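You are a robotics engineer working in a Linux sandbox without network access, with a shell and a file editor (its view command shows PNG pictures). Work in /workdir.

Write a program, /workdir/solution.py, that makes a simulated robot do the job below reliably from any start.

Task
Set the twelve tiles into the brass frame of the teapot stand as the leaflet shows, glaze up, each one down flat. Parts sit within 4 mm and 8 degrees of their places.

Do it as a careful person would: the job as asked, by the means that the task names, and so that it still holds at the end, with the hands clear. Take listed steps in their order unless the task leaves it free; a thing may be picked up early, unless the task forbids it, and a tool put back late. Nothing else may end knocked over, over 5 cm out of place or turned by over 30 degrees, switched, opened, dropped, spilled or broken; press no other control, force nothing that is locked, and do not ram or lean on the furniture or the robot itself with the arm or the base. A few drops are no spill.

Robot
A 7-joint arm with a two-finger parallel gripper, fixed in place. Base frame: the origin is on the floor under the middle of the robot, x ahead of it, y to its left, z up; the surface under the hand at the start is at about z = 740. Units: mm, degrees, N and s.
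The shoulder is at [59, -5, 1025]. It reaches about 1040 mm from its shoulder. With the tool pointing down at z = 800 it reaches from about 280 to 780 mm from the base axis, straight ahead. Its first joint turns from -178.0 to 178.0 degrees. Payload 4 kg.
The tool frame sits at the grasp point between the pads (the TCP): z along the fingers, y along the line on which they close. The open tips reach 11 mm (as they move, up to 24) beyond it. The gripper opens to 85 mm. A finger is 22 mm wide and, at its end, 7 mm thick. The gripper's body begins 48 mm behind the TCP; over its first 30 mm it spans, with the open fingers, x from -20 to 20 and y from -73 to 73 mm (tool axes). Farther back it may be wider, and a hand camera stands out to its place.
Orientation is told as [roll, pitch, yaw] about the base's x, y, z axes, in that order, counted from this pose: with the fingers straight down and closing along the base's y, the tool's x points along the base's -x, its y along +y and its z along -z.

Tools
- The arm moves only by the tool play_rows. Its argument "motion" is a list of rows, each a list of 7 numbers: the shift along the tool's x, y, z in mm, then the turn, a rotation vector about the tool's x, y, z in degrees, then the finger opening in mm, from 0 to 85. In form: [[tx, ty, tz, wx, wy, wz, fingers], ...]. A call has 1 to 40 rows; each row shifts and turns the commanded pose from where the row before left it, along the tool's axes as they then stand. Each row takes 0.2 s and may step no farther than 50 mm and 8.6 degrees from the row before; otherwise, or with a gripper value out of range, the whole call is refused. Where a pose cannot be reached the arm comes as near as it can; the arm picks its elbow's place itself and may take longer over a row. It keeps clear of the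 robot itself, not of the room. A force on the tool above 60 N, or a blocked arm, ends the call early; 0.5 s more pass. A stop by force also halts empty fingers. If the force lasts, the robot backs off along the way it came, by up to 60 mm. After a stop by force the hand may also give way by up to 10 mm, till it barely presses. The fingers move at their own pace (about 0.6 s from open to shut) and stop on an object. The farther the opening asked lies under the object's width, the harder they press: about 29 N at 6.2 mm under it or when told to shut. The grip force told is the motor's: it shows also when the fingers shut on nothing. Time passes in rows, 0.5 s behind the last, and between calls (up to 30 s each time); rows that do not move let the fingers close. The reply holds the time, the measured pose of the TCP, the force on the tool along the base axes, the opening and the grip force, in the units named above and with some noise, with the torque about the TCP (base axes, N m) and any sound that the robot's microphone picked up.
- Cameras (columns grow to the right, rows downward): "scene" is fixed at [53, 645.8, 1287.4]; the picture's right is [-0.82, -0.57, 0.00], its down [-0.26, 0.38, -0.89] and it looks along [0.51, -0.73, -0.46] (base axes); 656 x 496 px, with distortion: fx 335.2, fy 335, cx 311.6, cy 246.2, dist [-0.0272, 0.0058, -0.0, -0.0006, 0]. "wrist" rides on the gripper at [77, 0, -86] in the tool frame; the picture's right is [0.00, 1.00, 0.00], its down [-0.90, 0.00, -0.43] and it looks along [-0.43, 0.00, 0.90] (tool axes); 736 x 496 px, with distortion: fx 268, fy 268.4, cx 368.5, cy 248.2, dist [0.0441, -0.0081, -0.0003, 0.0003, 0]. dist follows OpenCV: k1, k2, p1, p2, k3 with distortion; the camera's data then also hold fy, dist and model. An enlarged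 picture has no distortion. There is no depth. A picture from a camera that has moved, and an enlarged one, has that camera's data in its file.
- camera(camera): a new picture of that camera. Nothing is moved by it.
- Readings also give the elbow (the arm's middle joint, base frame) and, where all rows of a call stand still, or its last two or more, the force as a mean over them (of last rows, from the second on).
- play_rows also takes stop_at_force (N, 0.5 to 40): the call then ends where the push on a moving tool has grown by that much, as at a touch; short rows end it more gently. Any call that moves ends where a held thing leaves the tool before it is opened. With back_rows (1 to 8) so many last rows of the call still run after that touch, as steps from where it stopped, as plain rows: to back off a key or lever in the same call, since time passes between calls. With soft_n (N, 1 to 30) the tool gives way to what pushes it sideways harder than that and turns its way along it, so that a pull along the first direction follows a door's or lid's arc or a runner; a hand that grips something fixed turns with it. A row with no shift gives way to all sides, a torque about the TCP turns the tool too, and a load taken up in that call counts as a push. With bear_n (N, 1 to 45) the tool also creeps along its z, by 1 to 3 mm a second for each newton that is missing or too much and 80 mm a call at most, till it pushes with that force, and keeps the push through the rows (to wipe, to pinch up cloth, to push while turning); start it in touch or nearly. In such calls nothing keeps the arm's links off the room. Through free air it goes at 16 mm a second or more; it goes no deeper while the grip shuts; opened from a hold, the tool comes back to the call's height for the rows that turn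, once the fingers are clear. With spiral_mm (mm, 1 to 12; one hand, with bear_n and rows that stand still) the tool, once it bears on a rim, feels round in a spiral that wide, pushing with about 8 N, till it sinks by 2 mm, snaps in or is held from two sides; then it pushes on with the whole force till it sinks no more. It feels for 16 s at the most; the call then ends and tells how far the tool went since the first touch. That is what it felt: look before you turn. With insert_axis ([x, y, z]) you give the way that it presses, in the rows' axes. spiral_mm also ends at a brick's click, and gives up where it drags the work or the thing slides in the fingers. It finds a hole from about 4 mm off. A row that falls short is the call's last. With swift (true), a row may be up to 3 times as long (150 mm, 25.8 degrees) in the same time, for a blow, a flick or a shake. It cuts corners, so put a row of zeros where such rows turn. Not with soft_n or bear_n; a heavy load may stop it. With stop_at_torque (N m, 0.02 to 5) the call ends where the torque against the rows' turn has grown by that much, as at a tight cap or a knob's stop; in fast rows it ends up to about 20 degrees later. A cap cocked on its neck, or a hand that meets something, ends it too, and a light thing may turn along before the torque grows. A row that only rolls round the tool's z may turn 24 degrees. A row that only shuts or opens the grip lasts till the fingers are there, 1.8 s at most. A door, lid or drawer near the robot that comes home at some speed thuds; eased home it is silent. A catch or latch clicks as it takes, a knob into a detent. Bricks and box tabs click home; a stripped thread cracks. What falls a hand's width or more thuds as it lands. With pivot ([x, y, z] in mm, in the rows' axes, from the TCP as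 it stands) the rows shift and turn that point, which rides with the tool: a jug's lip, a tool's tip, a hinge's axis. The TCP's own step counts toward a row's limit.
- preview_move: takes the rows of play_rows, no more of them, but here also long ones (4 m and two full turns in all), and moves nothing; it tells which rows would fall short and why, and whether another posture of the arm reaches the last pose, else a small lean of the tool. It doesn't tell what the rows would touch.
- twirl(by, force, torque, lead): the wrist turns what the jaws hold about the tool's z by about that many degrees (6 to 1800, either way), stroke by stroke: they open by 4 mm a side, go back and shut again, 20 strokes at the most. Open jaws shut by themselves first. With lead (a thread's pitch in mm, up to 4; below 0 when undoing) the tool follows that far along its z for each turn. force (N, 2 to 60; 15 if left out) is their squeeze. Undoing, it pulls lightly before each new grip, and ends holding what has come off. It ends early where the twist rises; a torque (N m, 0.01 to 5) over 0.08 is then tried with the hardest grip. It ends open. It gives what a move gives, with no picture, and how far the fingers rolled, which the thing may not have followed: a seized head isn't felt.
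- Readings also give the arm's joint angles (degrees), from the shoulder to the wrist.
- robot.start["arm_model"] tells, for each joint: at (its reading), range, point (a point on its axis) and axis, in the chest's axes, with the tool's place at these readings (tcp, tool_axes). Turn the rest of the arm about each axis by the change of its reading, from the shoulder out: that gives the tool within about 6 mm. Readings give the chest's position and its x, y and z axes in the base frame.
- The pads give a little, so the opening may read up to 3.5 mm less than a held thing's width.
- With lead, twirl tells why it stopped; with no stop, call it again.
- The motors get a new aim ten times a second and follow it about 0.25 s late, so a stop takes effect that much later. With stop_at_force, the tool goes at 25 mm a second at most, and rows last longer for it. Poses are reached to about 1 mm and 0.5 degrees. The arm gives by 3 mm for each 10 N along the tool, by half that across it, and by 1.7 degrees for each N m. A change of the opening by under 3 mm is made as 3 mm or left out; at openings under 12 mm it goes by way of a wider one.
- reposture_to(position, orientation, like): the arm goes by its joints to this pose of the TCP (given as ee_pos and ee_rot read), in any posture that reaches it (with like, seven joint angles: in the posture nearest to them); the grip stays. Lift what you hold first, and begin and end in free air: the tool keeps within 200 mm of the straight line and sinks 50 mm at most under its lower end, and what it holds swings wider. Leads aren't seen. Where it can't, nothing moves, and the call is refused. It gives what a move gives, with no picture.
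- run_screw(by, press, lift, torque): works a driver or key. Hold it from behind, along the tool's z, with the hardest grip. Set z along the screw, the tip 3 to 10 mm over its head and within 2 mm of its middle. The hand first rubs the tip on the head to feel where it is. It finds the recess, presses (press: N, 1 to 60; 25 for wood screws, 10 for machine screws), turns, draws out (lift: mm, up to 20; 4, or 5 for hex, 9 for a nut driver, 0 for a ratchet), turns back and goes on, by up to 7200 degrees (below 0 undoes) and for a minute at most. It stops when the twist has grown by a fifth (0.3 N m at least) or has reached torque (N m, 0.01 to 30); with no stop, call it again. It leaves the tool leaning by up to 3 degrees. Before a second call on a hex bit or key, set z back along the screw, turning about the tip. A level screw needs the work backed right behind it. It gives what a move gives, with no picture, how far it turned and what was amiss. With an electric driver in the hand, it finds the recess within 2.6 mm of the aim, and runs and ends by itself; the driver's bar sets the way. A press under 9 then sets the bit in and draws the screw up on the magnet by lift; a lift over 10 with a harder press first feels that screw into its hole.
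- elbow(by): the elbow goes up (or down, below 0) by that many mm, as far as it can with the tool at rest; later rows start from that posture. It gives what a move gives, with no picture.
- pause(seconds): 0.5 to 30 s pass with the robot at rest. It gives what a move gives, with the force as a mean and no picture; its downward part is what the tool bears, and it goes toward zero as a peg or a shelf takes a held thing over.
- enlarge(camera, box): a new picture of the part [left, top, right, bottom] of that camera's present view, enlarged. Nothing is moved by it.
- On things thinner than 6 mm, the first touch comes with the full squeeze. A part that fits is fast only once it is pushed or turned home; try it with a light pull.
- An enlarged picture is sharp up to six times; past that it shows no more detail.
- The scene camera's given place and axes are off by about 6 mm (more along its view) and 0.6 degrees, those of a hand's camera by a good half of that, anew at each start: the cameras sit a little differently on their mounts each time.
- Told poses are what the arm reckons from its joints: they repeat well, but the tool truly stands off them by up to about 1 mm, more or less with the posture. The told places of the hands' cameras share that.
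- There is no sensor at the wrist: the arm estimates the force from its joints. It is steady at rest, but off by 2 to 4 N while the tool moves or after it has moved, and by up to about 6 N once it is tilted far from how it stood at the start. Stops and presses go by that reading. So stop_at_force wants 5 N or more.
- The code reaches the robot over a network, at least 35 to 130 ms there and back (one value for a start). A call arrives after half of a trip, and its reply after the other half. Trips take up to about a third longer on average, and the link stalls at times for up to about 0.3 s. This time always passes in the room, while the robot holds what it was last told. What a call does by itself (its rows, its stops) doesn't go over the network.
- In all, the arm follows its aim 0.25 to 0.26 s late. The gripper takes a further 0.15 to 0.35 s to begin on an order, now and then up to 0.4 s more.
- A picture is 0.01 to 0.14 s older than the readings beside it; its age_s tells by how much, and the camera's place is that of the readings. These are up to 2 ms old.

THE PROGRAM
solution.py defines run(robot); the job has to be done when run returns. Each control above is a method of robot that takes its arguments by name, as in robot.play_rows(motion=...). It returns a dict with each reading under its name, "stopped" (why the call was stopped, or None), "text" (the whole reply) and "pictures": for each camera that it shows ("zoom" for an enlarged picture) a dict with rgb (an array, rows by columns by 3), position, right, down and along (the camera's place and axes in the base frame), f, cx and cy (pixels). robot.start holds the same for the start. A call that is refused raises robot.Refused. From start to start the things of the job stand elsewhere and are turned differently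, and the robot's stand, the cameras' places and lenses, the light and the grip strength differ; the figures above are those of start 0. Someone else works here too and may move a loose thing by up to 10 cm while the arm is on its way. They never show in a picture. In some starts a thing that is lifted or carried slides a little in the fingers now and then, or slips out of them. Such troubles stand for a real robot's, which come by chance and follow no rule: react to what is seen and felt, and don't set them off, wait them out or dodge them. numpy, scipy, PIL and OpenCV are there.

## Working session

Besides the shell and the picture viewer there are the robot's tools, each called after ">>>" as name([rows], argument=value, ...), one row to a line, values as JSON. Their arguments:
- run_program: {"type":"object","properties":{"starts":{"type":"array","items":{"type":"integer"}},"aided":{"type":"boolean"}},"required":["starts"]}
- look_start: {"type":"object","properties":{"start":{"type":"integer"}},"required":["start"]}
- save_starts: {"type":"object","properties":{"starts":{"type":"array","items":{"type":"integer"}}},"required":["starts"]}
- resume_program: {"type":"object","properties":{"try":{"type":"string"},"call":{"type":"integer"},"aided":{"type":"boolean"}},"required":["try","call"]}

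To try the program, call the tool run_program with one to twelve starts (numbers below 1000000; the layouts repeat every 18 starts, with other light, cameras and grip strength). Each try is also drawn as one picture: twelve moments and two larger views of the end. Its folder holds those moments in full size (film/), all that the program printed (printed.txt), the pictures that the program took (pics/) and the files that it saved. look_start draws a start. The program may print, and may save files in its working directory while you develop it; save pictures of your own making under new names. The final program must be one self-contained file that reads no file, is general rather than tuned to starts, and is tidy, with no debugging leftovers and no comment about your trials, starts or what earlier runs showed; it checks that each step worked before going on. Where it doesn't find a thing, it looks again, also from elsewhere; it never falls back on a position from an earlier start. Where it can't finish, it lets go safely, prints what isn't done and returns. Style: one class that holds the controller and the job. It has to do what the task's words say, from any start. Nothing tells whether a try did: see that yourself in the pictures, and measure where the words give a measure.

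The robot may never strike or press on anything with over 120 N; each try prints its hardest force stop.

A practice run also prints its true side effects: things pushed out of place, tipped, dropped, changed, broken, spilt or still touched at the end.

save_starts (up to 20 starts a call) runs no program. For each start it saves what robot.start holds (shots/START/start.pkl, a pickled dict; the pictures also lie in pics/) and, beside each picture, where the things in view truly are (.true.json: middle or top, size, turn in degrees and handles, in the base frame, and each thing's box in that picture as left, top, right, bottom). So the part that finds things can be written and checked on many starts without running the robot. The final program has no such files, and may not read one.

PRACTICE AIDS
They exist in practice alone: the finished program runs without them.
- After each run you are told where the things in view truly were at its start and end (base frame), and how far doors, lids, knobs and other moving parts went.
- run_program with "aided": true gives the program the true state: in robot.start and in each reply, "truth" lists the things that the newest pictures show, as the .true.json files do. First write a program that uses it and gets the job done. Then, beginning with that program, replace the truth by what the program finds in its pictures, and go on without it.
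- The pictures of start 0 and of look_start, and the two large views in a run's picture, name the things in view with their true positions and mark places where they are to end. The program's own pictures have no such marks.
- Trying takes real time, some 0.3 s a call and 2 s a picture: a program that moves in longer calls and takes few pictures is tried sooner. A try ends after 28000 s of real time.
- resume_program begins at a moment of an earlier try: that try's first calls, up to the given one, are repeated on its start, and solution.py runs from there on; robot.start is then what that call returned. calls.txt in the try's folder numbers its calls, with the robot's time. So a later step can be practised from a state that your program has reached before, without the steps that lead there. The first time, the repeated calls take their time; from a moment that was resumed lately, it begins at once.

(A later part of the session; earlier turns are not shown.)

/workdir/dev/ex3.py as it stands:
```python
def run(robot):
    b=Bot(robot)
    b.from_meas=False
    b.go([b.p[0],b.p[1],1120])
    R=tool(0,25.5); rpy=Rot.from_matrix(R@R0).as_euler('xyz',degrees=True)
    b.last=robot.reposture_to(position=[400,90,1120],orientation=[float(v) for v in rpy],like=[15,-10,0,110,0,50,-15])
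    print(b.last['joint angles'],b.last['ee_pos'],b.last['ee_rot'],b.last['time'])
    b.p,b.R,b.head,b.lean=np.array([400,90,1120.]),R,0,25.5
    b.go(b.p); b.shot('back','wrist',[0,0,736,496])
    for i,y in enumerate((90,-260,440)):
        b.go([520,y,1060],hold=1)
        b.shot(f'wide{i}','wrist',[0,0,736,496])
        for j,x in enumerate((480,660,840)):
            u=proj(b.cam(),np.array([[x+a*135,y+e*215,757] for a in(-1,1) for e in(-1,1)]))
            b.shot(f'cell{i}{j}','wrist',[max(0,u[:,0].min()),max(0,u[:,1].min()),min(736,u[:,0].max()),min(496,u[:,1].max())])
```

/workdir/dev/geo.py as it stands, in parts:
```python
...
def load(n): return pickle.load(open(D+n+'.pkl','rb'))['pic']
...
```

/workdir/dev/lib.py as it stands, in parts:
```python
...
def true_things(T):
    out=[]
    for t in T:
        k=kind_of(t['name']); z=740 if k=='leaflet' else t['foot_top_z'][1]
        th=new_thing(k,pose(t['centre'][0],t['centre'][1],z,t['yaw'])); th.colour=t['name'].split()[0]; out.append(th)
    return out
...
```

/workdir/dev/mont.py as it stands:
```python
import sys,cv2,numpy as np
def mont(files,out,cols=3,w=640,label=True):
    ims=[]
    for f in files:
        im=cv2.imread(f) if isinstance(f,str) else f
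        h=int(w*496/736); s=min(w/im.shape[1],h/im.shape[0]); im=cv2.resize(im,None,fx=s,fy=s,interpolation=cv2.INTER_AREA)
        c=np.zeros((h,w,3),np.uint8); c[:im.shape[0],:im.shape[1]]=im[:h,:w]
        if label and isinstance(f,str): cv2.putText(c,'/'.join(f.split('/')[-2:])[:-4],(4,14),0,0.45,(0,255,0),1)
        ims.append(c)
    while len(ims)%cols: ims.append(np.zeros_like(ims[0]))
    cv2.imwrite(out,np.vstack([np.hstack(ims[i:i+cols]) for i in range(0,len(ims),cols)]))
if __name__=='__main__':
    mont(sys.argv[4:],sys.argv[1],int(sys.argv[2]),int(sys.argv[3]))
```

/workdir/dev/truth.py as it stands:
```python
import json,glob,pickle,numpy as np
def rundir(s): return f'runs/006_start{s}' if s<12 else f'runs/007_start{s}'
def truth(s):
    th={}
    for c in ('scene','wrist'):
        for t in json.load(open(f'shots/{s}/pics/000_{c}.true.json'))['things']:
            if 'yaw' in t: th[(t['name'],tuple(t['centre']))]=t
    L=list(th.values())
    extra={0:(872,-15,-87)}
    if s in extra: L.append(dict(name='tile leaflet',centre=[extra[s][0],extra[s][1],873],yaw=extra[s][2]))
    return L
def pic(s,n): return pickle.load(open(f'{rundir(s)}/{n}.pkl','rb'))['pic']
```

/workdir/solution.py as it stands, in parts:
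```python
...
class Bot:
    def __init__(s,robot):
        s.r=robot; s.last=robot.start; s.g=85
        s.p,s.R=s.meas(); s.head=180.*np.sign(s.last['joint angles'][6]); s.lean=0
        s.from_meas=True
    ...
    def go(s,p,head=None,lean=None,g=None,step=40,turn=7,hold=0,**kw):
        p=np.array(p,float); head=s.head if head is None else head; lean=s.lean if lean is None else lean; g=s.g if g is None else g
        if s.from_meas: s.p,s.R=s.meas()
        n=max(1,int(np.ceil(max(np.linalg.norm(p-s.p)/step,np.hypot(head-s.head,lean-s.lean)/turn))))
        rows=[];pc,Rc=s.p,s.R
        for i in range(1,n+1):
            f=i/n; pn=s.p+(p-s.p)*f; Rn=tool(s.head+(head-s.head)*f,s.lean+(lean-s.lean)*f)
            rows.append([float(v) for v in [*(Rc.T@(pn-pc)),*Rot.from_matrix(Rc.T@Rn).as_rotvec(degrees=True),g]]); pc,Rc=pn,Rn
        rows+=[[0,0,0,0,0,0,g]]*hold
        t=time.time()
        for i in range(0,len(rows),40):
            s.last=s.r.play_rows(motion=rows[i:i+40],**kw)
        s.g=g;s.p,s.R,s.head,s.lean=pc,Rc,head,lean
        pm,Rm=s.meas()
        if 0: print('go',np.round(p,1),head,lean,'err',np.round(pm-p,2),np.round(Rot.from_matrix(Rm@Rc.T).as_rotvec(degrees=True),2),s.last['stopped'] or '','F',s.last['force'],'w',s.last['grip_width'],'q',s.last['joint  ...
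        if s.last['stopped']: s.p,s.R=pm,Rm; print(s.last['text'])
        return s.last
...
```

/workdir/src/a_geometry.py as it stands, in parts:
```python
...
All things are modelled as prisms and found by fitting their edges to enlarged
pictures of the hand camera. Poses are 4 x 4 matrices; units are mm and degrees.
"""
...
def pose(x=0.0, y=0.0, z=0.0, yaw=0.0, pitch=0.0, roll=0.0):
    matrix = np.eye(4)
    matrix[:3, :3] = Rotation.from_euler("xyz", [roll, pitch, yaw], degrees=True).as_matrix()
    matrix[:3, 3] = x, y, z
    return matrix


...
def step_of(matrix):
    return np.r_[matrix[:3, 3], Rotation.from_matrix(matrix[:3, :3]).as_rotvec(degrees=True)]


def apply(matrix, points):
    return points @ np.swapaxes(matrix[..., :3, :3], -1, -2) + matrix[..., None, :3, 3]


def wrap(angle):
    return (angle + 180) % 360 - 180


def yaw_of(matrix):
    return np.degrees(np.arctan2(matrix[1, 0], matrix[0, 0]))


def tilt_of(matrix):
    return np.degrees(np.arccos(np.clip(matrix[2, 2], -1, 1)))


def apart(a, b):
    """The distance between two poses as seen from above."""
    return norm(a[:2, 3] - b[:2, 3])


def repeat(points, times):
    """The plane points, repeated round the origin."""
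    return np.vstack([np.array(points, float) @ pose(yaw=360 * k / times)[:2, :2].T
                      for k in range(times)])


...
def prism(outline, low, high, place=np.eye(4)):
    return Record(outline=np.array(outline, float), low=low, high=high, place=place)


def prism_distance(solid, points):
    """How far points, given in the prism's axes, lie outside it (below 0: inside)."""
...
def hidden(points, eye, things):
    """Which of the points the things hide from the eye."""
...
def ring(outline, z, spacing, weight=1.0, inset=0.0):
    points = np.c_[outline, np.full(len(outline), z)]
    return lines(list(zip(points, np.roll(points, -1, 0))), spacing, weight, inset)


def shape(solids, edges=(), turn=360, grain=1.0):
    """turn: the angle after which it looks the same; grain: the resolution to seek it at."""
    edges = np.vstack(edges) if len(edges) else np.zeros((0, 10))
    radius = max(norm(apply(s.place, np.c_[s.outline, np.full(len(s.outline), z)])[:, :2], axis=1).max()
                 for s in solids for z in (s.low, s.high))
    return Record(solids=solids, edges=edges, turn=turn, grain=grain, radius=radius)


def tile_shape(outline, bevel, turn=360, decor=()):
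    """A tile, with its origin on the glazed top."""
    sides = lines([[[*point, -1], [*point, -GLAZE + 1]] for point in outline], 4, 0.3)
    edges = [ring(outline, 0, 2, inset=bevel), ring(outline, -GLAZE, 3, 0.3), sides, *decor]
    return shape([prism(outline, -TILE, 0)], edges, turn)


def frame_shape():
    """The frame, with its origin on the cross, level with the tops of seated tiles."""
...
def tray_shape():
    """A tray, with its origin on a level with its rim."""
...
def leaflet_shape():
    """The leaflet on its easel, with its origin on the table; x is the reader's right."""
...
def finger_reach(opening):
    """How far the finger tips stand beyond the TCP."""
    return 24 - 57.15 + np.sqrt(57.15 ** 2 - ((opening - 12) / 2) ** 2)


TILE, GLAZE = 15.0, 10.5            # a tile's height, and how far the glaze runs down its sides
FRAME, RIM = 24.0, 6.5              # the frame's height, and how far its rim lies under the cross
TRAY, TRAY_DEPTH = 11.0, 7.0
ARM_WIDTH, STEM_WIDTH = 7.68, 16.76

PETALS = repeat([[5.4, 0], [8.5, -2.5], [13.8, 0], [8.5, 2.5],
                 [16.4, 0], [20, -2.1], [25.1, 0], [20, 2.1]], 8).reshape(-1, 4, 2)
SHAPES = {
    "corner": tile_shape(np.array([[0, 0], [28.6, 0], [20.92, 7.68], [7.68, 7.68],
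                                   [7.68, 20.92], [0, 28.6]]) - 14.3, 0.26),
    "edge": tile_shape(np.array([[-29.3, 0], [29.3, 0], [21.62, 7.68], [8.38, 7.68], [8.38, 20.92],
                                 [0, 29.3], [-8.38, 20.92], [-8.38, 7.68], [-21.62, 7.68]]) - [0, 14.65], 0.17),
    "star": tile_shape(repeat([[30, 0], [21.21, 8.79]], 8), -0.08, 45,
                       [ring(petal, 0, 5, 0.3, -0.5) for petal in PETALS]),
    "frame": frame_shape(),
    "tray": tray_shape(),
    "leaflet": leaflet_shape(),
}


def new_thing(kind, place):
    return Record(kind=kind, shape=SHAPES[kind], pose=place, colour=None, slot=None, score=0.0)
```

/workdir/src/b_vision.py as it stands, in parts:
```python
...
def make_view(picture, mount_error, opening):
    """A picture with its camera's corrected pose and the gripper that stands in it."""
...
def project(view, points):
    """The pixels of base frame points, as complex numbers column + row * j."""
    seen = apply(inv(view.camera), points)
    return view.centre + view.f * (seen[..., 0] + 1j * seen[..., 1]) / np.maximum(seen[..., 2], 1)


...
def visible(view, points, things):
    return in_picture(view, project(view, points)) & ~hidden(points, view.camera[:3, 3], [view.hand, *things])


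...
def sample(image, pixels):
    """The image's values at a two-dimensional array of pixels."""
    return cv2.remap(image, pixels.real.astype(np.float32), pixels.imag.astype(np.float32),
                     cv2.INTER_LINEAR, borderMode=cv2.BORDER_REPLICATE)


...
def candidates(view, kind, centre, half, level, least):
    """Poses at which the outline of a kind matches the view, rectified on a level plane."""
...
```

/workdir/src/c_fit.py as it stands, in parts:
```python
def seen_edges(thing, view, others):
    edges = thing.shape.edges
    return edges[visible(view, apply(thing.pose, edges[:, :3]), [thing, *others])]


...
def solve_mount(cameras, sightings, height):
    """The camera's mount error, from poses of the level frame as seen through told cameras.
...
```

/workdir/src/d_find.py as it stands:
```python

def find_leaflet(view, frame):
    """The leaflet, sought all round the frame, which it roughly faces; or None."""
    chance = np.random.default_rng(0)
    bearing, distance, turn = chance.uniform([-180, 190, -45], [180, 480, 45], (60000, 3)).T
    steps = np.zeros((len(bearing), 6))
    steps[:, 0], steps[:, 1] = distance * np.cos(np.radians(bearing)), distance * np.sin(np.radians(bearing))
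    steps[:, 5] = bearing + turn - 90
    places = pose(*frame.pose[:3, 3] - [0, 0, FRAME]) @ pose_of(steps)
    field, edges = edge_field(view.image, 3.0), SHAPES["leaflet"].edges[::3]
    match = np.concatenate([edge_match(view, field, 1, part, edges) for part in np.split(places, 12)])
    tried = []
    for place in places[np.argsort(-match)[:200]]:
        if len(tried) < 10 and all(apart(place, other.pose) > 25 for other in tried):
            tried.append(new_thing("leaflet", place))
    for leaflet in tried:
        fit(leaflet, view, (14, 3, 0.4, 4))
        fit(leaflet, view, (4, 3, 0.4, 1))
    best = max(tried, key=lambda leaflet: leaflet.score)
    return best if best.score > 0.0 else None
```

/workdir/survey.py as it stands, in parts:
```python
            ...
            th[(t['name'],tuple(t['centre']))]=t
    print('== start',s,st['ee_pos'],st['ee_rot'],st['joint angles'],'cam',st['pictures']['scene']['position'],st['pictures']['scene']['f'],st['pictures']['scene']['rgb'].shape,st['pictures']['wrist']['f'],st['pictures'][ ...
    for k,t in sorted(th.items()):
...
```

```bash
cd /workdir; python3 - <<'EOF'
s=open('src/d_find.py').read()
a=s.index('    for leaflet in tried:')
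s=s[:a]+'''
    def evidence(leaflet):
        fit(leaflet, view, (14, 3, 0.4, 4))
        return (fit(leaflet, view, (4, 3, 0.4, 1)) - 0.6) * len(seen_edges(leaflet, view, []))

    best = max(tried, key=evidence)
    best = max((new_thing("leaflet", best.pose @ pose(x=shift)) for shift in (0, -138, 138)), key=evidence)
    return best if best.score > 0.72 and len(seen_edges(best, view, [])) > 50 else None


def glaze_colour(tile, view, others):
    """How much redder and how much bluer than green a tile's top is."""
    points = np.pad(GLAZE_SPOTS[tile.kind], ((0, 0), (0, 1)))
    points = apply(tile.pose, points)
    points = points[visible(view, points, others)]
    if len(points) == 0:
        return None
    red, green, blue = np.median(sample(view.image, project(view, points)[None])[0], 0) + 1
    return np.log(red / green), np.log(blue / green)

GLAZE_SPOTS=dict(corner=np.array([[4,4],[11,4],[18,4],[4,11],[4,18]])-14.3,edge=np.array([[0,4],[10,4],[-10,4],[18,4],[-18,4],[0,12],[0,20]])-[0,14.65],star=repeat([[16.6,6.9]],8))
EOF
python3 - <<'EOF'
s=open('/workdir/src/d_find.py').read()
EOF
python3 - <<'EOF'
p='/workdir/src/d_find.py'
s=open(p).read()
a=s.index('    for leaflet in tried:')
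s=s[:a]+'''
    def evidence(leaflet):
        fit(leaflet, view, (14, 3, 0.4, 4))
        return (fit(leaflet, view, (4, 3, 0.4, 1)) - 0.6) * len(seen_edges(leaflet, view, []))

    best = max(tried, key=evidence)
    best = max((new_thing("leaflet", best.pose @ pose(x=shift)) for shift in (0, -138, 138)), key=evidence)
    return best if best.score > 0.72 and len(seen_edges(best, view, [])) > 50 else None


def glaze_colour(tile, view, others):
    """How much redder and how much bluer than green a tile's top is."""
    points = np.pad(GLAZE_SPOTS[tile.kind], ((0, 0), (0, 1)))
    points = apply(tile.pose, points)
    points = points[visible(view, points, others)]
    if len(points) == 0:
        return None
    red, green, blue = np.median(sample(view.image, project(view, points)[None])[0], 0) + 1
    return np.log(red / green), np.log(blue / green)

GLAZE_SPOTS=dict(corner=np.array([[4,4],[11,4],[18,4],[4,11],[4,18]])-14.3,edge=np.array([[0,4],[10,4],[-10,4],[18,4],[-18,4],[0,12],[0,20]])-[0,14.65],star=repeat([[16.6,6.9]],8))
'''
open(p,'w').write(s)
EOF
cat > dev/t6.py <<'EOF'
from lib import *
from multiprocessing import Pool
cv2.setNumThreads(1)
def one(s):
    T=true_things(truth(s)); out=[]
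    L=[t for t in T if t.kind=='leaflet']
    for i in range(3):
      for j in range(3):
        n=f'cell{i}{j}'; v=make_view(pic(s,n),np.eye(4),85); c=((480,660,840)[j],(90,-260,440)[i])
        for k,least,m in (('corner',.45,14),('edge',.5,5),('star',.4,4)):
            for sc,P in candidates(v,k,c,(140,215),758,least)[:m]:
                th=new_thing(k,P); fit(th,v,(2,3,.5,4),L); e=seen_edges(th,v,L); vis=(e[:,9]==1).sum()/(th.shape.edges[:,9]==1).sum()
                if vis<.7: continue
                mm=[q for q in T if q.kind==k and apart(q.pose,th.pose)<11 and abs(wrap((yaw_of(q.pose)-yaw_of(th.pose))*360/q.shape.turn))<12*360/q.shape.turn]
                near=min(T,key=lambda q:apart(q.pose,th.pose)-(60 if q.kind=='frame' else -999 if q.kind=='tray' else 0))
                out.append(dict(s=s,n=n,k=k,c=sc,f=th.score,ok=mm[0].colour if mm else None,col=glaze_colour(th,v,L),near=(near.kind,round(apart(near.pose,th.pose))),P=th.pose,id=[id(q) for q in T].index(id(mm[0])) if mm else -1))
    return out
if __name__=='__main__':
    R=sum(Pool(2).map(one,range(18)),[]); pickle.dump(R,open('my/det.pkl','wb'))
EOF
time OMP_NUM_THREADS=1 OPENBLAS_NUM_THREADS=1 python3 dev/t6.py
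cat > dev/t7.py <<'EOF'
from lib import *
R=pickle.load(open('my/det.pkl','rb'))
for col in ('black','teal','red','yellow','white','blue'):
    r=[x for x in R if x['ok']==col]; best={}
    for x in r:
        key=(x['s'],x['n'],x['id'])
        if key not in best or x['f']>best[key]['f']: best[key]=x
    r=list(best.values()); C=np.array([x['col'] for x in r])
    print(col,len(r),len({(x['s'],x['id']) for x in r}),'coarse',np.percentile([x['c'] for x in r],[0,5,50]),'fine',np.percentile([x['f'] for x in r],[0,2,5,50]),'col',C.min(0),np.median(C,0),C.max(0))
for k in ('corner','edge','star'):
    r=sorted([x for x in R if x['k']==k and not x['ok'] and not (x['near'][0] in('star','edge') and x['near'][1]<35) and not(x['near'][0]=='frame' and x['near'][1]<105)],key=lambda x:-x['f'])
    for x in r[:8]: print(k,x['s'],x['n'],f"{x['c']:.2f} {x['f']:.2f}",np.array(x['col']),x['near'],x['P'][:3,3].round())
    r=sorted([x for x in R if x['k']==k and not x['ok']],key=lambda x:-x['f'])
    for x in r[:5]: print('  all',k,x['s'],x['n'],f"{x['c']:.2f} {x['f']:.2f}",np.array(x['col']),x['near'],x['P'][:3,3].round())
EOF
python3 dev/t7.py
```

```text
black 152 72 coarse [0.45 0.53 0.75] fine [0.87 0.89 0.9  0.96] col [-0.02 -0.05] [ 0.01 -0.02] [0.04 0.01]
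teal 95 72 coarse [0.65 0.74 0.88] fine [0.95 0.95 0.95 0.97] col [-0.37 -0.05] [-0.17 -0.02] [-0.13  0.  ]
red 32 18 coarse [0.6  0.73 0.81] fine [0.95 0.96 0.96 0.97] col [ 0.2  -0.06] [ 0.22 -0.04] [ 0.26 -0.01]
yellow 43 18 coarse [0.64 0.74 0.8 ] fine [0.95 0.96 0.96 0.97] col [ 0.  -0.3] [ 0.05 -0.27] [ 0.09 -0.18]
white 37 18 coarse [0.71 0.73 0.84] fine [0.96 0.96 0.96 0.97] col [-0.01 -0.06] [ 0.   -0.01] [0.02 0.01]
blue 33 18 coarse [0.73 0.77 0.82] fine [0.91 0.91 0.92 0.95] col [-0.07  0.13] [-0.05  0.14] [-0.02  0.17]
corner 8 cell02 0.54 0.77 [ 0.08 -0.22] ('star', 142) [815. 169. 759.]
corner 8 cell12 0.69 0.77 [ 0.03 -0.02] ('star', 248) [ 908. -149.  759.]
corner 11 cell20 0.56 0.75 [ 0.2  -0.35] ('star', 141) [442. 335. 758.]
corner 16 cell20 0.57 0.74 [ 0.2 -0.3] ('star', 145) [438. 336. 759.]
corner 10 cell20 0.57 0.74 [ 0.16 -0.37] ('star', 116) [462. 353. 758.]
corner 9 cell20 0.59 0.73 [ 0.2 -0.3] ('star', 144) [442. 337. 758.]
corner 2 cell20 0.51 0.72 [ 0.03 -0.05] ('star', 133) [463. 339. 758.]
corner 10 cell20 0.59 0.72 [ 0.03 -0.22] ('star', 136) [442. 434. 757.]
  all corner 8 cell01 0.62 0.91 [-0.17 -0.03] ('edge', 12) [600. 288. 759.]
  all corner 7 cell02 0.74 0.87 [ 0.23 -1.06] ('frame', 72) [730. 225. 757.]
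  all corner 1 cell01 0.63 0.86 [-0.43 -0.03] ('edge', 17) [663. 288. 759.]
  all corner 7 cell01 0.74 0.86 [ 0.23 -1.03] ('frame', 72) [730. 225. 757.]
  all corner 1 cell01 0.58 0.86 [-0.43 -0.03] ('edge', 19) [662. 286. 763.]
edge 10 cell20 0.50 0.80 [ 0.16 -0.36] ('star', 118) [462. 326. 756.]
edge 11 cell00 0.53 0.79 [ 0.03 -0.06] ('leaflet', 110) [457. 110. 758.]
edge 8 cell02 0.51 0.79 [ 0.08 -0.21] ('star', 153) [827. 168. 758.]
edge 1 cell21 0.55 0.78 [ 0.17 -0.19] ('star', 74) [621. 238. 759.]
edge 1 cell21 0.56 0.78 [ 0.17 -0.2 ] ('edge', 68) [652. 237. 759.]
edge 7 cell00 0.55 0.77 [ 0.14 -0.37] ('leaflet', 132) [467. 205. 758.]
edge 17 cell12 0.51 0.77 [ 0.05 -0.07] ('frame', 163) [784. -76. 757.]
edge 16 cell00 0.52 0.77 [ 0.03 -0.08] ('leaflet', 109) [455.  95. 758.]
  all edge 10 cell20 0.50 0.80 [ 0.16 -0.36] ('star', 118) [462. 326. 756.]
  all edge 11 cell00 0.53 0.79 [ 0.03 -0.06] ('leaflet', 110) [457. 110. 758.]
  all edge 8 cell02 0.51 0.79 [ 0.08 -0.21] ('star', 153) [827. 168. 758.]
  all edge 1 cell21 0.55 0.78 [ 0.17 -0.19] ('star', 74) [621. 238. 759.]
  all edge 1 cell21 0.56 0.78 [ 0.17 -0.2 ] ('edge', 68) [652. 237. 759.]  File "<stdin>", line 3
    s=s[:a]+'''
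            ^
SyntaxError: unterminated triple-quoted string literal (detected at line 23)

real	3m2.052s
user	5m24.917s
sys	0m23.855s
```

```bash
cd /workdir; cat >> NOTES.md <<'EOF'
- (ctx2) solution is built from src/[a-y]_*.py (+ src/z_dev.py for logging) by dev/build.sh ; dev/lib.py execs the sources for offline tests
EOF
python3 - <<'EOF'
p='/workdir/src/a_geometry.py'
s=open(p).read()
s=s.replace('''def tile_shape(outline, bevel, turn=360, decor=()):
    """A tile, with its origin on the glazed top."""''','''def tile_shape(outline, bevel, plain, turn=360, decor=()):
    """A tile, with its origin on the glazed top; plain: points of that top that bear no decor."""''')
s=s.replace('''    return shape([prism(outline, -TILE, 0)], edges, turn)
''','''    tile = shape([prism(outline, -TILE, 0)], edges, turn)
    tile.plain, tile.corners = (np.pad(points, ((0, 0), (0, 1))) for points in (plain, outline))
    return tile
''')
a=s.index('TILE, GLAZE = ')
s=s[:a]+'''TILE, GLAZE = 15.0, 10.5            # a tile's height, and how far the glaze runs down its sides
FRAME, RIM = 24.0, 6.5              # the frame's height, and how far its rim lies under the cross
TRAY, TRAY_DEPTH = 11.0, 7.0

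CORNER = np.array([[0, 0], [28.6, 0], [20.92, 7.68], [7.68, 7.68], [7.68, 20.92], [0, 28.6]]) - 14.3
EDGE = np.array([[-29.3, 0], [29.3, 0], [21.62, 7.68], [8.38, 7.68], [8.38, 20.92], [0, 29.3],
                 [-8.38, 20.92], [-8.38, 7.68], [-21.62, 7.68]]) - [0, 14.65]
STAR = repeat([[30, 0], [21.21, 8.79]], 8)
PETALS = repeat([[5.4, 0], [8.5, -2.5], [13.8, 0], [8.5, 2.5],
                 [16.4, 0], [20, -2.1], [25.1, 0], [20, 2.1]], 8).reshape(-1, 4, 2)
SHAPES = {
    "corner": tile_shape(CORNER, 0.26, [[-10, -10], [-3, -10], [4, -10], [-10, -3], [-10, 4]]),
    "edge": tile_shape(EDGE, 0.17, [[-18, -11], [-9, -11], [9, -11], [18, -11], [0, -3], [0, 6]]),
    "star": tile_shape(STAR, -0.08, repeat([[16.6, 6.9]], 8), 45, [ring(p, 0, 5, 0.3, -0.5) for p in PETALS]),
    "frame": frame_shape(),
    "tray": tray_shape(),
    "leaflet": leaflet_shape(),
}

# The leaflet's steps in their order. Its reader looks along the frame's y axis.
STEPS = [
    [Record(kind="corner", colour="black", seat=pose(yaw=yaw) @ pose(-47, -47)) for yaw in (0, 90, 180, 270)],
    [Record(kind="edge", colour="teal", seat=pose(yaw=yaw) @ pose(0, -46.65)) for yaw in (0, 90, 180, 270)],
    [Record(kind="star", colour=colour, seat=pose(x, y))
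     for colour, x, y in (("red", -31, 31), ("yellow", 31, 31), ("white", 31, -31), ("blue", -31, -31))],
]
SLOTS = [slot for step in STEPS for slot in step]
HUES = {"red": -10, "yellow": -80, "blue": 110, "teal": 187}


def new_thing(kind, place):
    return Record(kind=kind, shape=SHAPES[kind], pose=place, colour=None, slot=None, score=0.0)


def seats(slot):
    """All poses in the frame in which a tile fills the slot."""
    return [slot.seat @ pose(yaw=yaw) for yaw in range(0, 360, SHAPES[slot.kind].turn)]


def misfit(tile, target):
    """How far the worst corner of a tile lies from where it would lie at the target pose."""
    corners = tile.shape.corners
    return norm(apply(tile.pose, corners) - apply(target, corners), axis=1).max()

'''
open(p,'w').write(s)
p='/workdir/src/d_find.py'
s=open(p).read()
s=s[:s.index('def glaze_colour')]
s+='''def glaze_colour(tile, view, others):
    """The name of the colour on a tile's top, or None if that is hidden."""
    points = apply(tile.pose, tile.shape.plain)
    points = points[visible(view, points, others)]
    if len(points) < 2:
        return None
    red, green, blue = np.median(sample(view.image, project(view, points)[None])[0], 0) + 1
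    tint = complex(np.log(red / green), np.log(blue / green))
    if abs(tint) < 0.09:
        return "white" if tile.kind == "star" else "black"
    return min(HUES, key=lambda name: abs(wrap(HUES[name] - np.angle(tint, deg=True))))


def share_seen(thing, view, others):
    return (seen_edges(thing, view, others)[:, 9] == 1).sum() / (thing.shape.edges[:, 9] == 1).sum()


def fit_level(tile, view, doubt, others):
    """Fits a tile freely; where its height and tilt are as expected, fits it again with these kept.

    Returns whether they were.
    """
    expected = tile.pose
    fit(tile, view, doubt, others)
    change = inv(expected) @ tile.pose
    if abs(change[2, 3]) * tile.shape.radius > 45 or tilt_of(change) * tile.shape.radius > 60:
        return False
    tile.pose = expected @ pose(*change[:2, 3], yaw=yaw_of(change))
    fit(tile, view, (0.7, 0.05, 0.05, 1), others)
    return True

'''
open(p,'w').write(s)
EOF
cat > src/e_arm.py <<'EOF'

# ------------------------------------------------------------ arm and hand

UPPER_ARM, FOREARM, HAND = 420.8, 314.3, 309.5
REACH = 712.0                       # from the shoulder to the wrist, with the elbow still bent
DOWN = pose(roll=180)
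CAMERA = pose(77, 0, -86, pitch=-25.55) @ pose(yaw=90)
OPEN, SHUT = 85.0, 0.0
HAND_SPHERES = np.array([[0, -45, -48, 28], [0, 45, -48, 28], [0, 0, -90, 45], [0, 0, -140, 55],
                         [77, -35, -98, 32], [77, 0, -98, 32], [77, 35, -98, 32],
                         [0, 0, -195, 60], [0, 0, -250, 60], [0, 0, -HAND, 65]])

# A grip: where on the tile's top, which way the pads lie, and how wide the tile is there. With a
# shoulder the pads begin at that point, clear of the tile's other limb; else they are centred on it.
GRIPS = {
    "corner": [Record(at=pose(-4.6, -10.46, yaw=0), width=7.68, shoulder=True, cost=0),
               Record(at=pose(-10.46, -4.6, yaw=90), width=7.68, shoulder=True, cost=0),
               Record(at=pose(yaw=45), width=40.4, shoulder=False, cost=15),
               Record(at=pose(-7.15, -7.15, yaw=135), width=20.2, shoulder=False, cost=50)],
    "edge": [Record(at=pose(0, -5.0, yaw=90), width=16.76, shoulder=True, cost=0),
             Record(at=pose(10.0, -10.81, yaw=0), width=7.68, shoulder=True, cost=25),
             Record(at=pose(-10.0, -10.81, yaw=180), width=7.68, shoulder=True, cost=25)],
    "star": [Record(at=pose(yaw=22.5 + yaw), width=55.0, shoulder=False, cost=0) for yaw in (0, 45, 90, 135)],
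}


def tool_pose(x, y, z, head, lean=0.0):
    """head: the bearing of the camera's side; lean: how far the fingers tip towards that side."""
    return pose(x, y, z, head, -lean) @ DOWN


def raised(place, by):
    return pose(z=by) @ place


def grip_pose(grip, flipped, lean, depth):
    """The tool's pose on a tile, with the lowest point of the fingers that deep under its top."""
    slant = np.radians(abs(lean))
    rear = -11 * np.cos(slant) - depth * np.tan(slant)
    front = min(11 * np.cos(slant), depth / max(np.tan(slant), 1e-6) - 11 * np.cos(slant))
    low, high = (rear, front) if lean >= 0 else (-front, -rear)
    shift = -(low + high) / 2 if not grip.shoulder else -high if flipped else -low
    tips = tool_pose(shift, 0, 11 * np.sin(slant) - depth, 0, lean)
    return grip.at @ pose(yaw=180 * flipped) @ tips @ pose(z=-finger_reach(grip.width))


def finger_points(opening):
    """Points on the ends of both fingers, in the tool's axes."""
    grid = itertools.product(np.linspace(-11, 11, 7), ((0, 0), (3.5, 0), (7, 0), (0, 8), (8, 8), (18, 15)), (-1, 1))
    return np.array([[x, side * (opening / 2 + out), finger_reach(opening) - up] for x, (out, up), side in grid])


def gap(points, radii, things):
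    """The least room between some spheres and the things."""
    least = np.inf
    for thing in things:
        if norm(points[:, :2] - thing.pose[:2, 3], axis=1).min() < thing.shape.radius + np.max(radii) + 30:
            for solid in thing.shape.solids:
                distances = prism_distance(solid, apply(inv(thing.pose @ solid.place), points))
                least = min(least, (distances - radii).min())
    return least

EOF
cat > src/f_job.py <<'EOF'

class TileSetter:
    """The controller and the job. A step that goes wrong raises RuntimeError."""

    def __init__(self, robot):
        self.robot, self.reading = robot, robot.start
        joints = robot.start["arm_model"]["point"]
        self.shoulder = np.array(robot.start["chest position"]) + [*joints[0][:2], joints[1][2]]
        self.opening = OPEN
        self.mount_error = np.eye(4)
        self.table = 740.0
        self.frame = self.leaflet = None
        self.trays, self.tiles = [], []
        self.held = self.hold = self.taken_from = None      # a tile, its pose in the tool and before

    # ---- the room

    def things(self, without=None):
        known = [self.frame, self.leaflet, *self.trays, *self.tiles]
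        return [thing for thing in known if thing is not None and thing is not without and thing is not self.held]

    def resting_pose(self, place):
        """The pose of a tile that lies flat there on the frame's floor, a tray or the table."""
        level = self.table + TILE
        for thing, half, top in [(self.frame, (66, 66), 0), *((t, (112, 122), TILE - TRAY_DEPTH) for t in self.trays)]:
            if (abs((inv(thing.pose) @ place)[:2, 3]) < half).all():
                level = thing.pose[2, 3] + top
        return pose(*place[:2, 3], level, yaw_of(place))

    def put_frame(self, place):
        """Notes where the frame stands; the tiles that are set go with it."""
        for tile in self.tiles:
            if tile.slot:
                tile.pose = place @ inv(self.frame.pose) @ tile.pose
        self.frame.pose = place

    # ---- reach and room to move

    @property
    def tool(self):
        roll, pitch, yaw = self.reading["ee_rot"]
        return pose(*self.reading["ee_pos"], yaw, pitch, roll) @ pose(pitch=180)

    def bearing(self, point):
        return np.degrees(np.arctan2(point[1] - self.shoulder[1], point[0] - self.shoulder[0]))

    def posture(self, tool):
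        """A tool pose as the wrist's x and y, the TCP's z, roll, pitch and the twist off the arm."""
        wrist = tool[:3, 3] - HAND * tool[:3, 2]
        roll, pitch, head = Rotation.from_matrix((tool @ DOWN)[:3, :3]).as_euler("xyz", degrees=True)
        return np.array([*wrist[:2], tool[2, 3], roll, pitch, wrap(head - self.bearing(wrist))])

    def tool_at(self, posture):
        x, y, z, roll, pitch, twist = posture
        tool = pose(x, y, z, twist + self.bearing((x, y)), pitch, roll) @ DOWN
        tool[:2, 3] += HAND * tool[:2, 2]
        return tool

    def reaches(self, tool, spare=0.0):
        stretch = norm(tool[:3, 3] - HAND * tool[:3, 2] - self.shoulder)
        lean = tilt_of(tool @ DOWN)
        return 260 < stretch < REACH + spare and abs(self.posture(tool)[5]) <= 190 + spare - 1.5 * lean

    def arm_gap(self, tool):
        """The room round the hand's body and the arm, whose elbow sinks as the wrist twists."""
        line = tool[:3, 3] - HAND * tool[:3, 2] - self.shoulder
        length = norm(line)
        ahead = (UPPER_ARM ** 2 - FOREARM ** 2 + length ** 2) / (2 * length)
        up = np.cross(np.cross(line, [0, 0, 1]), line)
        rise = np.sqrt(max(UPPER_ARM ** 2 - ahead ** 2, 0)) * np.cos(np.radians(15 + 0.25 * abs(self.posture(tool)[5])))
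        elbow = ahead * line / length + rise * up / norm(up)
        links = self.shoulder + np.r_[np.linspace(0.4 * elbow, elbow, 9), np.linspace(elbow, line, 9)]
        points = np.r_[apply(tool, HAND_SPHERES[:, :3]), links]
        radii = np.r_[HAND_SPHERES[:, 3], np.full(len(links), 58)]
        return min(gap(points, radii, [self.leaflet] if self.leaflet else []),
                   (points[:, 2] - radii).min() - self.table - FRAME)

    def finger_gap(self, tool, opening, without=None):
        points = apply(tool, finger_points(opening))
        return min(gap(points, 0, self.things(without)), points[:, 2].min() - self.table)

    def can_stand(self, tool, rise=0.0):
        """Whether the arm has reach and room at a pose and that far above it."""
        return self.reaches(tool) and self.reaches(raised(tool, rise), 8) and self.arm_gap(tool) > 0

    # ---- moving

    def path(self, start, target, step):
        """Tool poses, a row apart, that never twist the wrist past its stop."""
        here, there = self.posture(start), self.posture(target)
        last_joint = self.reading["joint angles"][6]
        here[5] = last_joint + wrap(here[5] - last_joint)
        if abs(here[5] + wrap(there[5] - here[5])) < 190:
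            there[5] = here[5] + wrap(there[5] - here[5])
        rough = [self.tool_at(posture) for posture in np.linspace(here, there, 9)]
        steps = np.array([step_of(inv(a) @ b) for a, b in zip(rough, rough[1:])])
        count = 8 * max(norm(steps[:, :3], axis=1).max() / step, norm(steps[:, 3:], axis=1).max() / 8)
        return [self.tool_at(posture) for posture in np.linspace(here, there, int(count) + 2)]

    def play(self, rows, **options):
        """Plays rows; returns whether all of them ran."""
        for first in range(0, len(rows), 40):
            motion = [[*map(float, row), float(self.opening)] for row in rows[first:first + 40]]
            self.reading = self.robot.play_rows(motion=motion, **options)
            if self.held and self.reading["grip_width"] < 3:
                self.held = None
                raise RuntimeError("the tile slipped out of the fingers")
            if self.reading["stopped"]:
                return False
        return True

    def follow(self, poses, **options):
        rows = [step_of(inv(a) @ b) for a, b in zip(poses, poses[1:])]
        return self.play(rows + [np.zeros(6)], **options)

    def move(self, target, step=20.0):
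        if not self.follow(self.path(self.tool, target, step)):
            raise RuntimeError(f"a move was stopped: {self.reading['stopped']}")

    def feel(self, target):
        """Moves gently; returns whether the tool got there without touching anything."""
        return self.follow(self.path(self.tool, target, 3.0), stop_at_force=7)

    def set_fingers(self, opening):
        self.opening = min(opening, OPEN)
        self.play(np.zeros((3, 6)))

    def travel(self, target):
        """Goes to a pose in free air, by way of a higher one where something stands in the way."""
        start, step = self.tool, 28.0 if self.held else 45.0
        load = apply(self.hold, self.held.shape.corners - [0, 0, TILE]) if self.held else np.zeros((0, 3))
        points = np.r_[finger_points(self.reading["grip_width"])[::5], load]
        for rise in (0, 15, 40, 100, 200):
            stops = [start, raised(start, rise), raised(target, rise), target] if rise else [start, target]
            legs = [self.path(a, b, step) for a, b in zip(stops, stops[1:])]
            crossing = legs[len(legs) // 2][1:-1]
            if all(self.reaches(tool, 15) and self.arm_gap(tool) > -8
                   and gap(apply(tool, points), 0, self.things()) > 3 for tool in crossing):
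                break
        else:
            raise RuntimeError("there is no free way")
        if not self.follow([start] + [tool for leg in legs for tool in leg[1:]]):
            raise RuntimeError(f"a move was stopped: {self.reading['stopped']}")
        if norm(self.tool[:3, 3] - target[:3, 3]) > 12:
            raise RuntimeError("the arm fell short of its aim")

    def go_to_lookout(self):
        """Rises above all that may stand on the table and takes a posture with the elbow up."""
        tool = self.tool
        lookout = tool_pose(400, 90, self.table + 380, 0, 25.5)
        self.move(raised(tool, max(lookout[2, 3] - tool[2, 3], 0)), 40)
        angles = Rotation.from_matrix((lookout @ pose(pitch=180))[:3, :3]).as_euler("xyz", degrees=True)
        self.reading = self.robot.reposture_to(position=lookout[:3, 3].tolist(), orientation=angles.tolist(),
                                               like=[15, -10, 0, 110, 0, 50, -15])
        self.set_fingers(OPEN)

    def go_and_face(self, point, distance, twist=0.0, lean=25.0):
        """Aims the camera at a point, with the twist and lean nearest to those asked that are free."""
        for more_twist, more_lean in itertools.product((0, -0.3 * twist, 45, -45), (0, 12, -12, 24, -24)):
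            tool = tool_pose(0, 0, 0, self.bearing(point) + twist + more_twist, lean + more_lean)
            tool[:3, 3] = point - apply(tool @ CAMERA, np.array([[0, 0, distance]]))[0]
            if self.can_stand(tool):
                return self.travel(tool)
        raise RuntimeError("there is no place to look from")

    # ---- looking

    def look(self, centre=None, half=None):
        """An enlarged picture of a level rectangle, or of all that the hand camera sees."""
        size = np.array([736, 496])
        low, high = np.zeros(2), size
        if centre is not None:
            lens = Record(camera=self.tool @ CAMERA @ self.mount_error, f=268.0, centre=368 + 248j)
            pixels = project(lens, centre + np.array(list(itertools.product((-1, 1), repeat=3))) * [*half, 8])
            pixels = np.c_[pixels.real, pixels.imag]
            low = np.clip(pixels.min(0), 0, size - 40)
            high = np.clip(pixels.max(0), low + 40, size)
        reply = self.robot.enlarge(camera="wrist", box=[int(v) for v in (*low, *high)])
        return make_view(reply["pictures"]["zoom"], self.mount_error, self.reading["grip_width"])

    def look_at(self, thing, margin=6.0):
        half = 75 if thing is self.frame else thing.shape.radius
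        return self.look(thing.pose[:3, 3], (half + margin, half + margin))

    def see_frame(self, doubt=(1.5, 1.0, 0.15, 0.7)):
        """Measures the frame anew from where the camera is."""
        seen = new_thing("frame", self.frame.pose)
        if fit(seen, self.look_at(self.frame), doubt, self.tiles) < 0.7:
            raise RuntimeError("the frame is not where it was")
        self.put_frame(pose(*seen.pose[:3, 3], yaw_of(seen.pose)))

    def find_furniture(self):
        """Finds the frame, the leaflet and the trays, from one viewpoint after the other."""
        frame, leaflet, trays = None, None, []
        area = (620, 90), (380, 620)
        for x, y, z in ((400, 90, 380), (520, 90, 320), (480, -200, 350), (480, 350, 350)):
            self.travel(tool_pose(x, y, self.table + z, 0, 25.5))
            view = self.look()
            for _, place in [] if frame else candidates(view, "frame", *area, self.table + FRAME - 5, 0.35)[:4]:
                seen = new_thing("frame", raised(place, 5))
                if fit(seen, view, (3, 3, 0.4, 2)) > max(0.72, frame.score if frame else 0):
                    frame = seen
            for _, place in candidates(view, "tray", *area, self.table + TRAY, 0.5)[:4]:
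                tray = new_thing("tray", place)
                if fit(tray, view, (3, 2, 0.3, 1.5)) > 0.8 and all(apart(place, t.pose) > 200 for t in trays):
                    tray.pose = pose(*tray.pose[:2, 3], self.table + TRAY, yaw_of(tray.pose))
                    trays.append(tray)
            leaflet = leaflet or frame and find_leaflet(view, frame)
            if leaflet and len(trays) >= 2:
                break
        if not leaflet:
            raise RuntimeError(f"the {'leaflet' if frame else 'frame'} was not found")
        upright = yaw_of((self.frame or leaflet).pose)
        yaw = upright + wrap(4 * (yaw_of(frame.pose) - upright)) / 4
        self.frame, self.leaflet, self.trays = self.frame or frame, leaflet, trays
        self.put_frame(pose(*frame.pose[:2, 3], self.table + FRAME, yaw))

    def calibrate(self):
        """Feels how high the frame is, and learns from views of it how the camera truly sits."""
        self.mount_error = np.eye(4)
        cameras, sightings = [], []

        def sight(twist, lean, aside):
            self.go_and_face(self.frame.pose[:3, 3] + [0, aside, 0], 215, twist, lean)
            view, seen = self.look_at(self.frame, 15), new_thing("frame", self.frame.pose)
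            if fit(seen, view, (5, 4, 0.7, 1.5), self.tiles) < 0.75:
                raise RuntimeError("the frame is not where it was")
            cameras.append(view.camera)
            sightings.append(seen.pose)

        sight(0, 20, -60)
        sight(0, 20, 60)
        centre = sightings[-1][:3, 3]
        above = tool_pose(*centre + [0, 0, finger_reach(SHUT) + 40], self.bearing(centre))
        self.travel(above)
        self.set_fingers(SHUT)
        self.move(raised(above, -25))
        if self.feel(raised(above, -55)):
            raise RuntimeError("the frame was not felt")
        height = self.tool[2, 3] - finger_reach(SHUT)
        self.opening = OPEN
        self.move(above)
        for twist in (110, -110, 0):
            sight(twist, 0, 0)
        mount_error, place, disagreement = solve_mount(cameras, sightings, height)
        if disagreement > 2.0 or norm(mount_error[:3, 3]) > 15:
            raise RuntimeError("the views of the frame disagree")
        self.mount_error, self.table = mount_error, height - FRAME
        self.put_frame(place)

    def missing(self, kind):
        return 4 - sum(tile.kind == kind for tile in self.tiles)

    def spot_tiles(self, centre, half):
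        """Adds the tiles that a picture of a level rectangle shows."""
        view = self.look(np.r_[centre, self.table + 18], half)
        for kind, least in (("star", 0.35), ("edge", 0.5), ("corner", 0.42)):
            colours = {slot.colour for slot in SLOTS if slot.kind == kind}
            found = []
            for _, place in candidates(view, kind, centre, half, self.table + 18, least)[:40 * self.missing(kind)]:
                tile = new_thing(kind, place)
                if len(found) < 10 and glaze_colour(tile, view, [self.leaflet]) in colours:
                    fit(tile, view, (2, 3, 0.5, 4), [self.leaflet])
                    tile.colour = glaze_colour(tile, view, [self.leaflet])
                    found.append(tile)
            for tile in sorted(found, key=lambda tile: -tile.score):
                twins = [other for other in self.tiles if other.kind == kind
                         and (apart(other.pose, tile.pose) < 16 or kind == "star" and other.colour == tile.colour)]
                if (tile.score > 0.83 and tile.colour in colours and self.missing(kind) and not twins
                        and share_seen(tile, view, [self.leaflet]) > 0.85):
                    level = self.resting_pose(tile.pose)
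                    tile.pose = level
                    fit(tile, view, (1.5, 0.05, 0.05, 1), [self.leaflet])
                    self.tiles.append(tile)

    def find_tiles(self):
        """Seeks the tiles that are not yet set, strip by strip, and then from other viewpoints."""
        self.tiles = [tile for tile in self.tiles if tile.slot]
        for x, y in ((520, 90), (520, -260), (520, 440), (620, 265), (620, -85), (560, 580), (560, -420)):
            if len(self.tiles) < len(SLOTS):
                self.travel(tool_pose(x, y, self.table + 320, 0, 25.5))
            for ahead in (140, 320, -40):
                if len(self.tiles) < len(SLOTS):
                    self.spot_tiles((x + ahead, y), (135, 215))

    # ---- planning

    def grips(self, tile, leans):
        """The ways in which the tile can be taken as it lies, with what each costs."""
        for grip, flipped, lean, depth in itertools.product(GRIPS[tile.kind], (0, 1), leans, DEPTHS[tile.kind]):
            on_tile = grip_pose(grip, flipped, lean, depth)
            tool = tile.pose @ on_tile
            if self.can_stand(tool, 40):
                for play in (12, 6):
                    if self.finger_gap(tool, grip.width + play, tile) > 1.2:
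                        blind = grip.shoulder and not flipped
                        cost = grip.cost + abs(lean) + 40 * blind - 2 * depth - play + abs(self.posture(tool)[5]) / 15
                        yield Record(on_tile=on_tile, width=grip.width, opening=grip.width + play, cost=cost)
                        break

    def release_height(self, tool, width, tile):
        """How far over its place a tile has to be let go, for the fingers to stay clear."""
        for height in np.arange(0, 12, 0.5):
            if all(self.finger_gap(raised(tool, height), width + play, tile) > 0.45 for play in (0, RELEASE)):
                return height
        return np.inf

    def plan_setting(self, tile, slots):
        """The best grip and slot for setting a tile straight from where it lies; or None."""
        best = None
        for grip in sorted(self.grips(tile, (0, 5, -5, 10, -10, 15, -15, 20)), key=lambda grip: grip.cost):
            for slot in (slot for slot in slots if slot.colour == tile.colour):
                for seat in seats(slot):
                    tool = self.frame.pose @ seat @ grip.on_tile
                    cost = grip.cost + abs(self.posture(tool)[5]) / 10
                    if (best is None or cost < best.cost) and self.can_stand(tool, 45):
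                        cost += 3 * self.release_height(tool, grip.width, tile)
                        if cost < (best.cost if best else np.inf):
                            best = Record(grip=grip, slot=slot, seat=seat, cost=cost)
        return best

    def free_places(self, tile):
        """Level places in the trays with room round them for the tile, the roomiest first."""
        places = []
        for tray, x, y in itertools.product(self.trays, range(-75, 76, 15), range(-90, 91, 15)):
            place = tray.pose @ pose(x, y, TILE - TRAY_DEPTH)
            room = gap(raised(place, -TILE)[None, :3, 3], 0, [t for t in self.tiles if t is not tile])
            room = min(room, 109 - abs(x), 119 - abs(y)) - tile.shape.radius
            if room > 4 and norm(place[:2, 3] - self.shoulder[:2]) < 690:
                places.append((min(room, 25) - apart(place, tile.pose) / 50, place))
        return [place for _, place in sorted(places, key=lambda entry: -entry[0])]

    def plan_parking(self, tile, grip, slots):
        """A place to put a tile down with this grip, from where it can be set; or None."""
        for place, yaw in itertools.product(self.free_places(tile)[:25], range(0, 360, 20)):
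            parked = place @ pose(yaw=yaw)
            tool = parked @ grip.on_tile
            if (abs(self.posture(tool)[5]) < 100 and self.can_stand(tool, 40)
                    and self.finger_gap(tool, grip.width + RELEASE, tile) > 2):
                before, tile.pose = tile.pose, parked
                plan = self.plan_setting(tile, slots)
                tile.pose = before
                if plan and plan.cost < 30:
                    return parked
        return None

    # ---- handling

    def take(self, tile, grip):
        """Looks closely at a tile, grips it and lifts it."""
        planned = tile.pose
        self.opening = min(grip.opening, OPEN)
        self.travel(raised(planned @ grip.on_tile, 36))
        fit_level(tile, self.look_at(tile, 12), (2.5, 3, 3, 3), self.things(tile))
        if tile.score < 0.75:
            raise RuntimeError(f"the {tile.colour} {tile.kind} is not where it was")
        target = tile.pose @ grip.on_tile
        self.move(raised(target, 16))
        if not self.feel(target):
            raise RuntimeError("the fingers touched something beside the tile")
        self.set_fingers(SHUT)
        if not -4.5 < self.reading["grip_width"] - grip.width < 2.5:
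            raise RuntimeError("the fingers did not close on the tile")
        self.held, self.hold, self.taken_from, tile.slot = tile, inv(self.tool) @ tile.pose, self.tool, None
        self.move(raised(self.tool, self.table + FRAME + TILE + 8 - tile.pose[2, 3]), 10)

    def see_held(self, resting=False):
        """Measures how the tile sits in the fingers; a resting one lies flat on the frame's floor."""
        tile = self.held
        tile.pose = expected = self.tool @ self.hold
        view = self.look_at(tile, 10)
        if resting:
            tile.pose = self.resting_pose(expected)
            fit(tile, view, (1.2, 0.05, 0.5, 1.5))
        else:
            fit_level(tile, view, (1.5, 2.5, 3, 2), [])
        if tile.score < 0.75:
            tile.pose = expected
            fit(tile, view, (4, 4, 10, 6))
            fit(tile, view, (1, 2, 3, 2))
        if tile.score < 0.75:
            raise RuntimeError("the tile is not seen in the fingers")
        self.hold = inv(self.tool) @ tile.pose

    def aim(self, seat, height):
        """The tool pose that brings the held tile that high over its seat."""
        return raised(self.frame.pose @ seat, height) @ inv(self.hold)

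    def release(self):
        """Opens the fingers a little and rises off the tile."""
        tile, self.held = self.held, None
        tile.pose = self.tool @ self.hold
        self.set_fingers(self.reading["grip_width"] + RELEASE)
        self.move(raised(self.tool, 12), 5)
        self.opening = OPEN
        self.move(raised(self.tool, 28))

    def insert(self, seat, width):
        """Lines the held tile up over its seat, lowers it into the frame and lets go."""
        tile = self.held
        self.travel(self.aim(seat, TILE + 8))
        for height in (TILE + 5, TILE + 3, TILE + 1.5, TILE + 1.5, TILE + 1.5):
            self.see_frame()
            self.see_held()
            above = tile.pose[2, 3] - self.frame.pose[2, 3]
            if above < TILE + 4 and misfit(tile, raised(self.frame.pose @ seat, above)) < 0.35:
                break
            self.move(self.aim(seat, height))
        drop = self.release_height(self.aim(seat, 0), width, tile)
        if drop == np.inf:
            raise RuntimeError("the fingers have no room in the frame")
        touched = not self.feel(self.aim(seat, drop if drop else -1.5))
        if (self.tool @ self.hold)[2, 3] - self.frame.pose[2, 3] > drop + 2.5:
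            raise RuntimeError("the tile met something on its way down")
        for _ in range(3):
            self.see_frame()
            self.see_held(resting=touched and not drop)
            above = tile.pose[2, 3] - self.frame.pose[2, 3]
            if misfit(tile, raised(self.frame.pose @ seat, above)) < 0.3:
                break
            self.feel(self.aim(seat, above))
        self.release()
        tile.pose = self.frame.pose @ seat

    def park(self, place):
        """Puts the held tile down flat at a free place."""
        tile = self.held
        self.travel(pose(*place[:2, 3], self.table + FRAME + TILE + 8, yaw_of(place)) @ inv(self.hold))
        self.see_held()
        self.move(raised(place, 8) @ inv(self.hold))
        self.feel(raised(place, -2.5) @ inv(self.hold))
        self.release()
        tile.pose = self.resting_pose(tile.pose)

    def check_seat(self, tile, limit):
        """Measures a tile in the frame, and notes its slot if it lies flat within the limit of it."""
        tile.slot = None
        flat = fit_level(tile, self.look_at(tile, 10), (1.2, 3, 4, 2), self.things(tile))
        if tile.score < 0.7:
            raise RuntimeError(f"the {tile.colour} {tile.kind} is not seen in the frame")
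        for slot in SLOTS:
            if flat and slot.colour == tile.colour and min(
                    misfit(tile, self.frame.pose @ seat) for seat in seats(slot)) < limit:
                tile.slot = slot

    # ---- the job

    def open_slots(self):
        """The empty slots of the first step that is not finished."""
        for step in STEPS:
            slots = [slot for slot in step if not any(tile.slot is slot for tile in self.tiles)]
            if slots:
                return slots
        return []

    def set_next_tile(self):
        slots = self.open_slots()
        loose = [tile for tile in self.tiles if not tile.slot and any(s.colour == tile.colour for s in slots)]
        loose.sort(key=lambda tile: apart(tile.pose, self.frame.pose) > 90 and norm(tile.pose[:2, 3] - self.shoulder[:2]))
        for tile in loose:
            plan = self.plan_setting(tile, slots)
            if plan and plan.cost < 45:
                self.take(tile, plan.grip)
                self.insert(plan.seat, plan.grip.width)
                self.see_frame()
                return self.check_seat(tile, 2.0 if tile.kind == "star" else 1.0)
        for tile in loose:
            for grip in sorted(self.grips(tile, range(-15, 56, 5)), key=lambda grip: grip.cost)[:6]:
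                place = self.plan_parking(tile, grip, slots)
                if place is not None:
                    self.take(tile, grip)
                    return self.park(place)
        raise RuntimeError(f"no {slots[0].kind} tile can be taken")

    def let_go(self):
        """Puts a held tile back where it lay, and lifts the hand clear."""
        if self.held:
            self.move(raised(self.tool, max(0, self.table + FRAME + TILE + 8 - (self.tool @ self.hold)[2, 3])), 10)
            self.travel(raised(self.taken_from, 30))
            self.feel(raised(self.taken_from, -1))
            self.release()
        if self.opening == SHUT:
            self.set_fingers(self.reading["grip_width"] + RELEASE)
        self.move(raised(self.tool, max(0, self.table + 110 - self.tool[2, 3])))
        self.opening = OPEN

    def run(self):
        self.go_to_lookout()
        calibrated = surveyed = False
        troubles = 0
        for _ in range(60):
            try:
                if not surveyed:
                    self.let_go()
                    self.find_furniture()
                    if not calibrated:
                        self.calibrate()
                        calibrated = True
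                    self.find_tiles()
                    surveyed = True
                if not self.open_slots():
                    break
                self.set_next_tile()
            except RuntimeError as trouble:
                print(f"Looking again: {trouble}.")
                surveyed, troubles = False, troubles + 1
                if troubles > 3:
                    break
        self.let_go()
        print(f"{sum(bool(tile.slot) for tile in self.tiles)} tiles are set.")


DEPTHS = {"corner": (6.0, 9.0), "edge": (6.0, 9.0), "star": (7.0,)}
RELEASE = 7.0

def run(robot):
    TileSetter(robot).run()
EOF
cat > src/z_dev.py <<'EOF'


# ======== development logging only ========
import time as _time, pickle as _pickle, traceback as _tb, sys as _sys
np.set_printoptions(suppress=True, linewidth=200, precision=2)
_log = open("log.txt", "w"); _S = Record(n=0, me=None, t0=_time.time(), view=0)
def log(*a):
    print(f"[{_S.n} {_S.me.reading['time'] if _S.me else 0:.0f}s]", *[' '.join(str(x).split()) for x in a], file=_log, flush=True)
def _p(T): return f"({T[0,3]:.2f} {T[1,3]:.2f} {T[2,3]:.2f} y{yaw_of(T):.1f} t{tilt_of(T):.1f})"
class _Robot:
    def __init__(s, r): s._r = r; s.start = r.start; s.Refused = r.Refused
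    def __getattr__(s, name):
        f = getattr(s._r, name)
        def call(**kw):
            _S.n += 1; t = _time.time()
            r = f(**kw)
            if "ee_pos" in r:
                log(name, len(kw.get("motion", [])), "F" if "stop_at_force" in kw else "", r["ee_pos"], r["ee_rot"], "w", r["grip_width"], "f", r["force"], "q", np.round(r["joint angles"]).astype(int), "el", round(r["elbow"][2]), r["stopped"] or "", [k + ':' + str(r[k]) for k in r if 'sound' in k or 'heard' in k] or "", f"{_time.time()-t:.1f}")
            elif "truth" in r: _S.truth = r["truth"]
            return r
        return call
_fit0, _view0 = fit, make_view
def make_view(picture, mount_error, opening):
    v = _view0(picture, mount_error, opening); v.n = _S.n
    me = _S.me
    _pickle.dump(dict(pic={k: x for k, x in picture.items() if k != 'rgb'}, mount=mount_error, opening=opening, table=me.table, held=me.held and me.held.kind, hold=me.hold, tool=me.tool,
                      things=[(t.kind, t.colour, t.pose, bool(t.slot)) for t in me.things()]), open(f"v{_S.n:03d}.pkl", "wb"))
    return v
def fit(thing, view, doubt, others=()):
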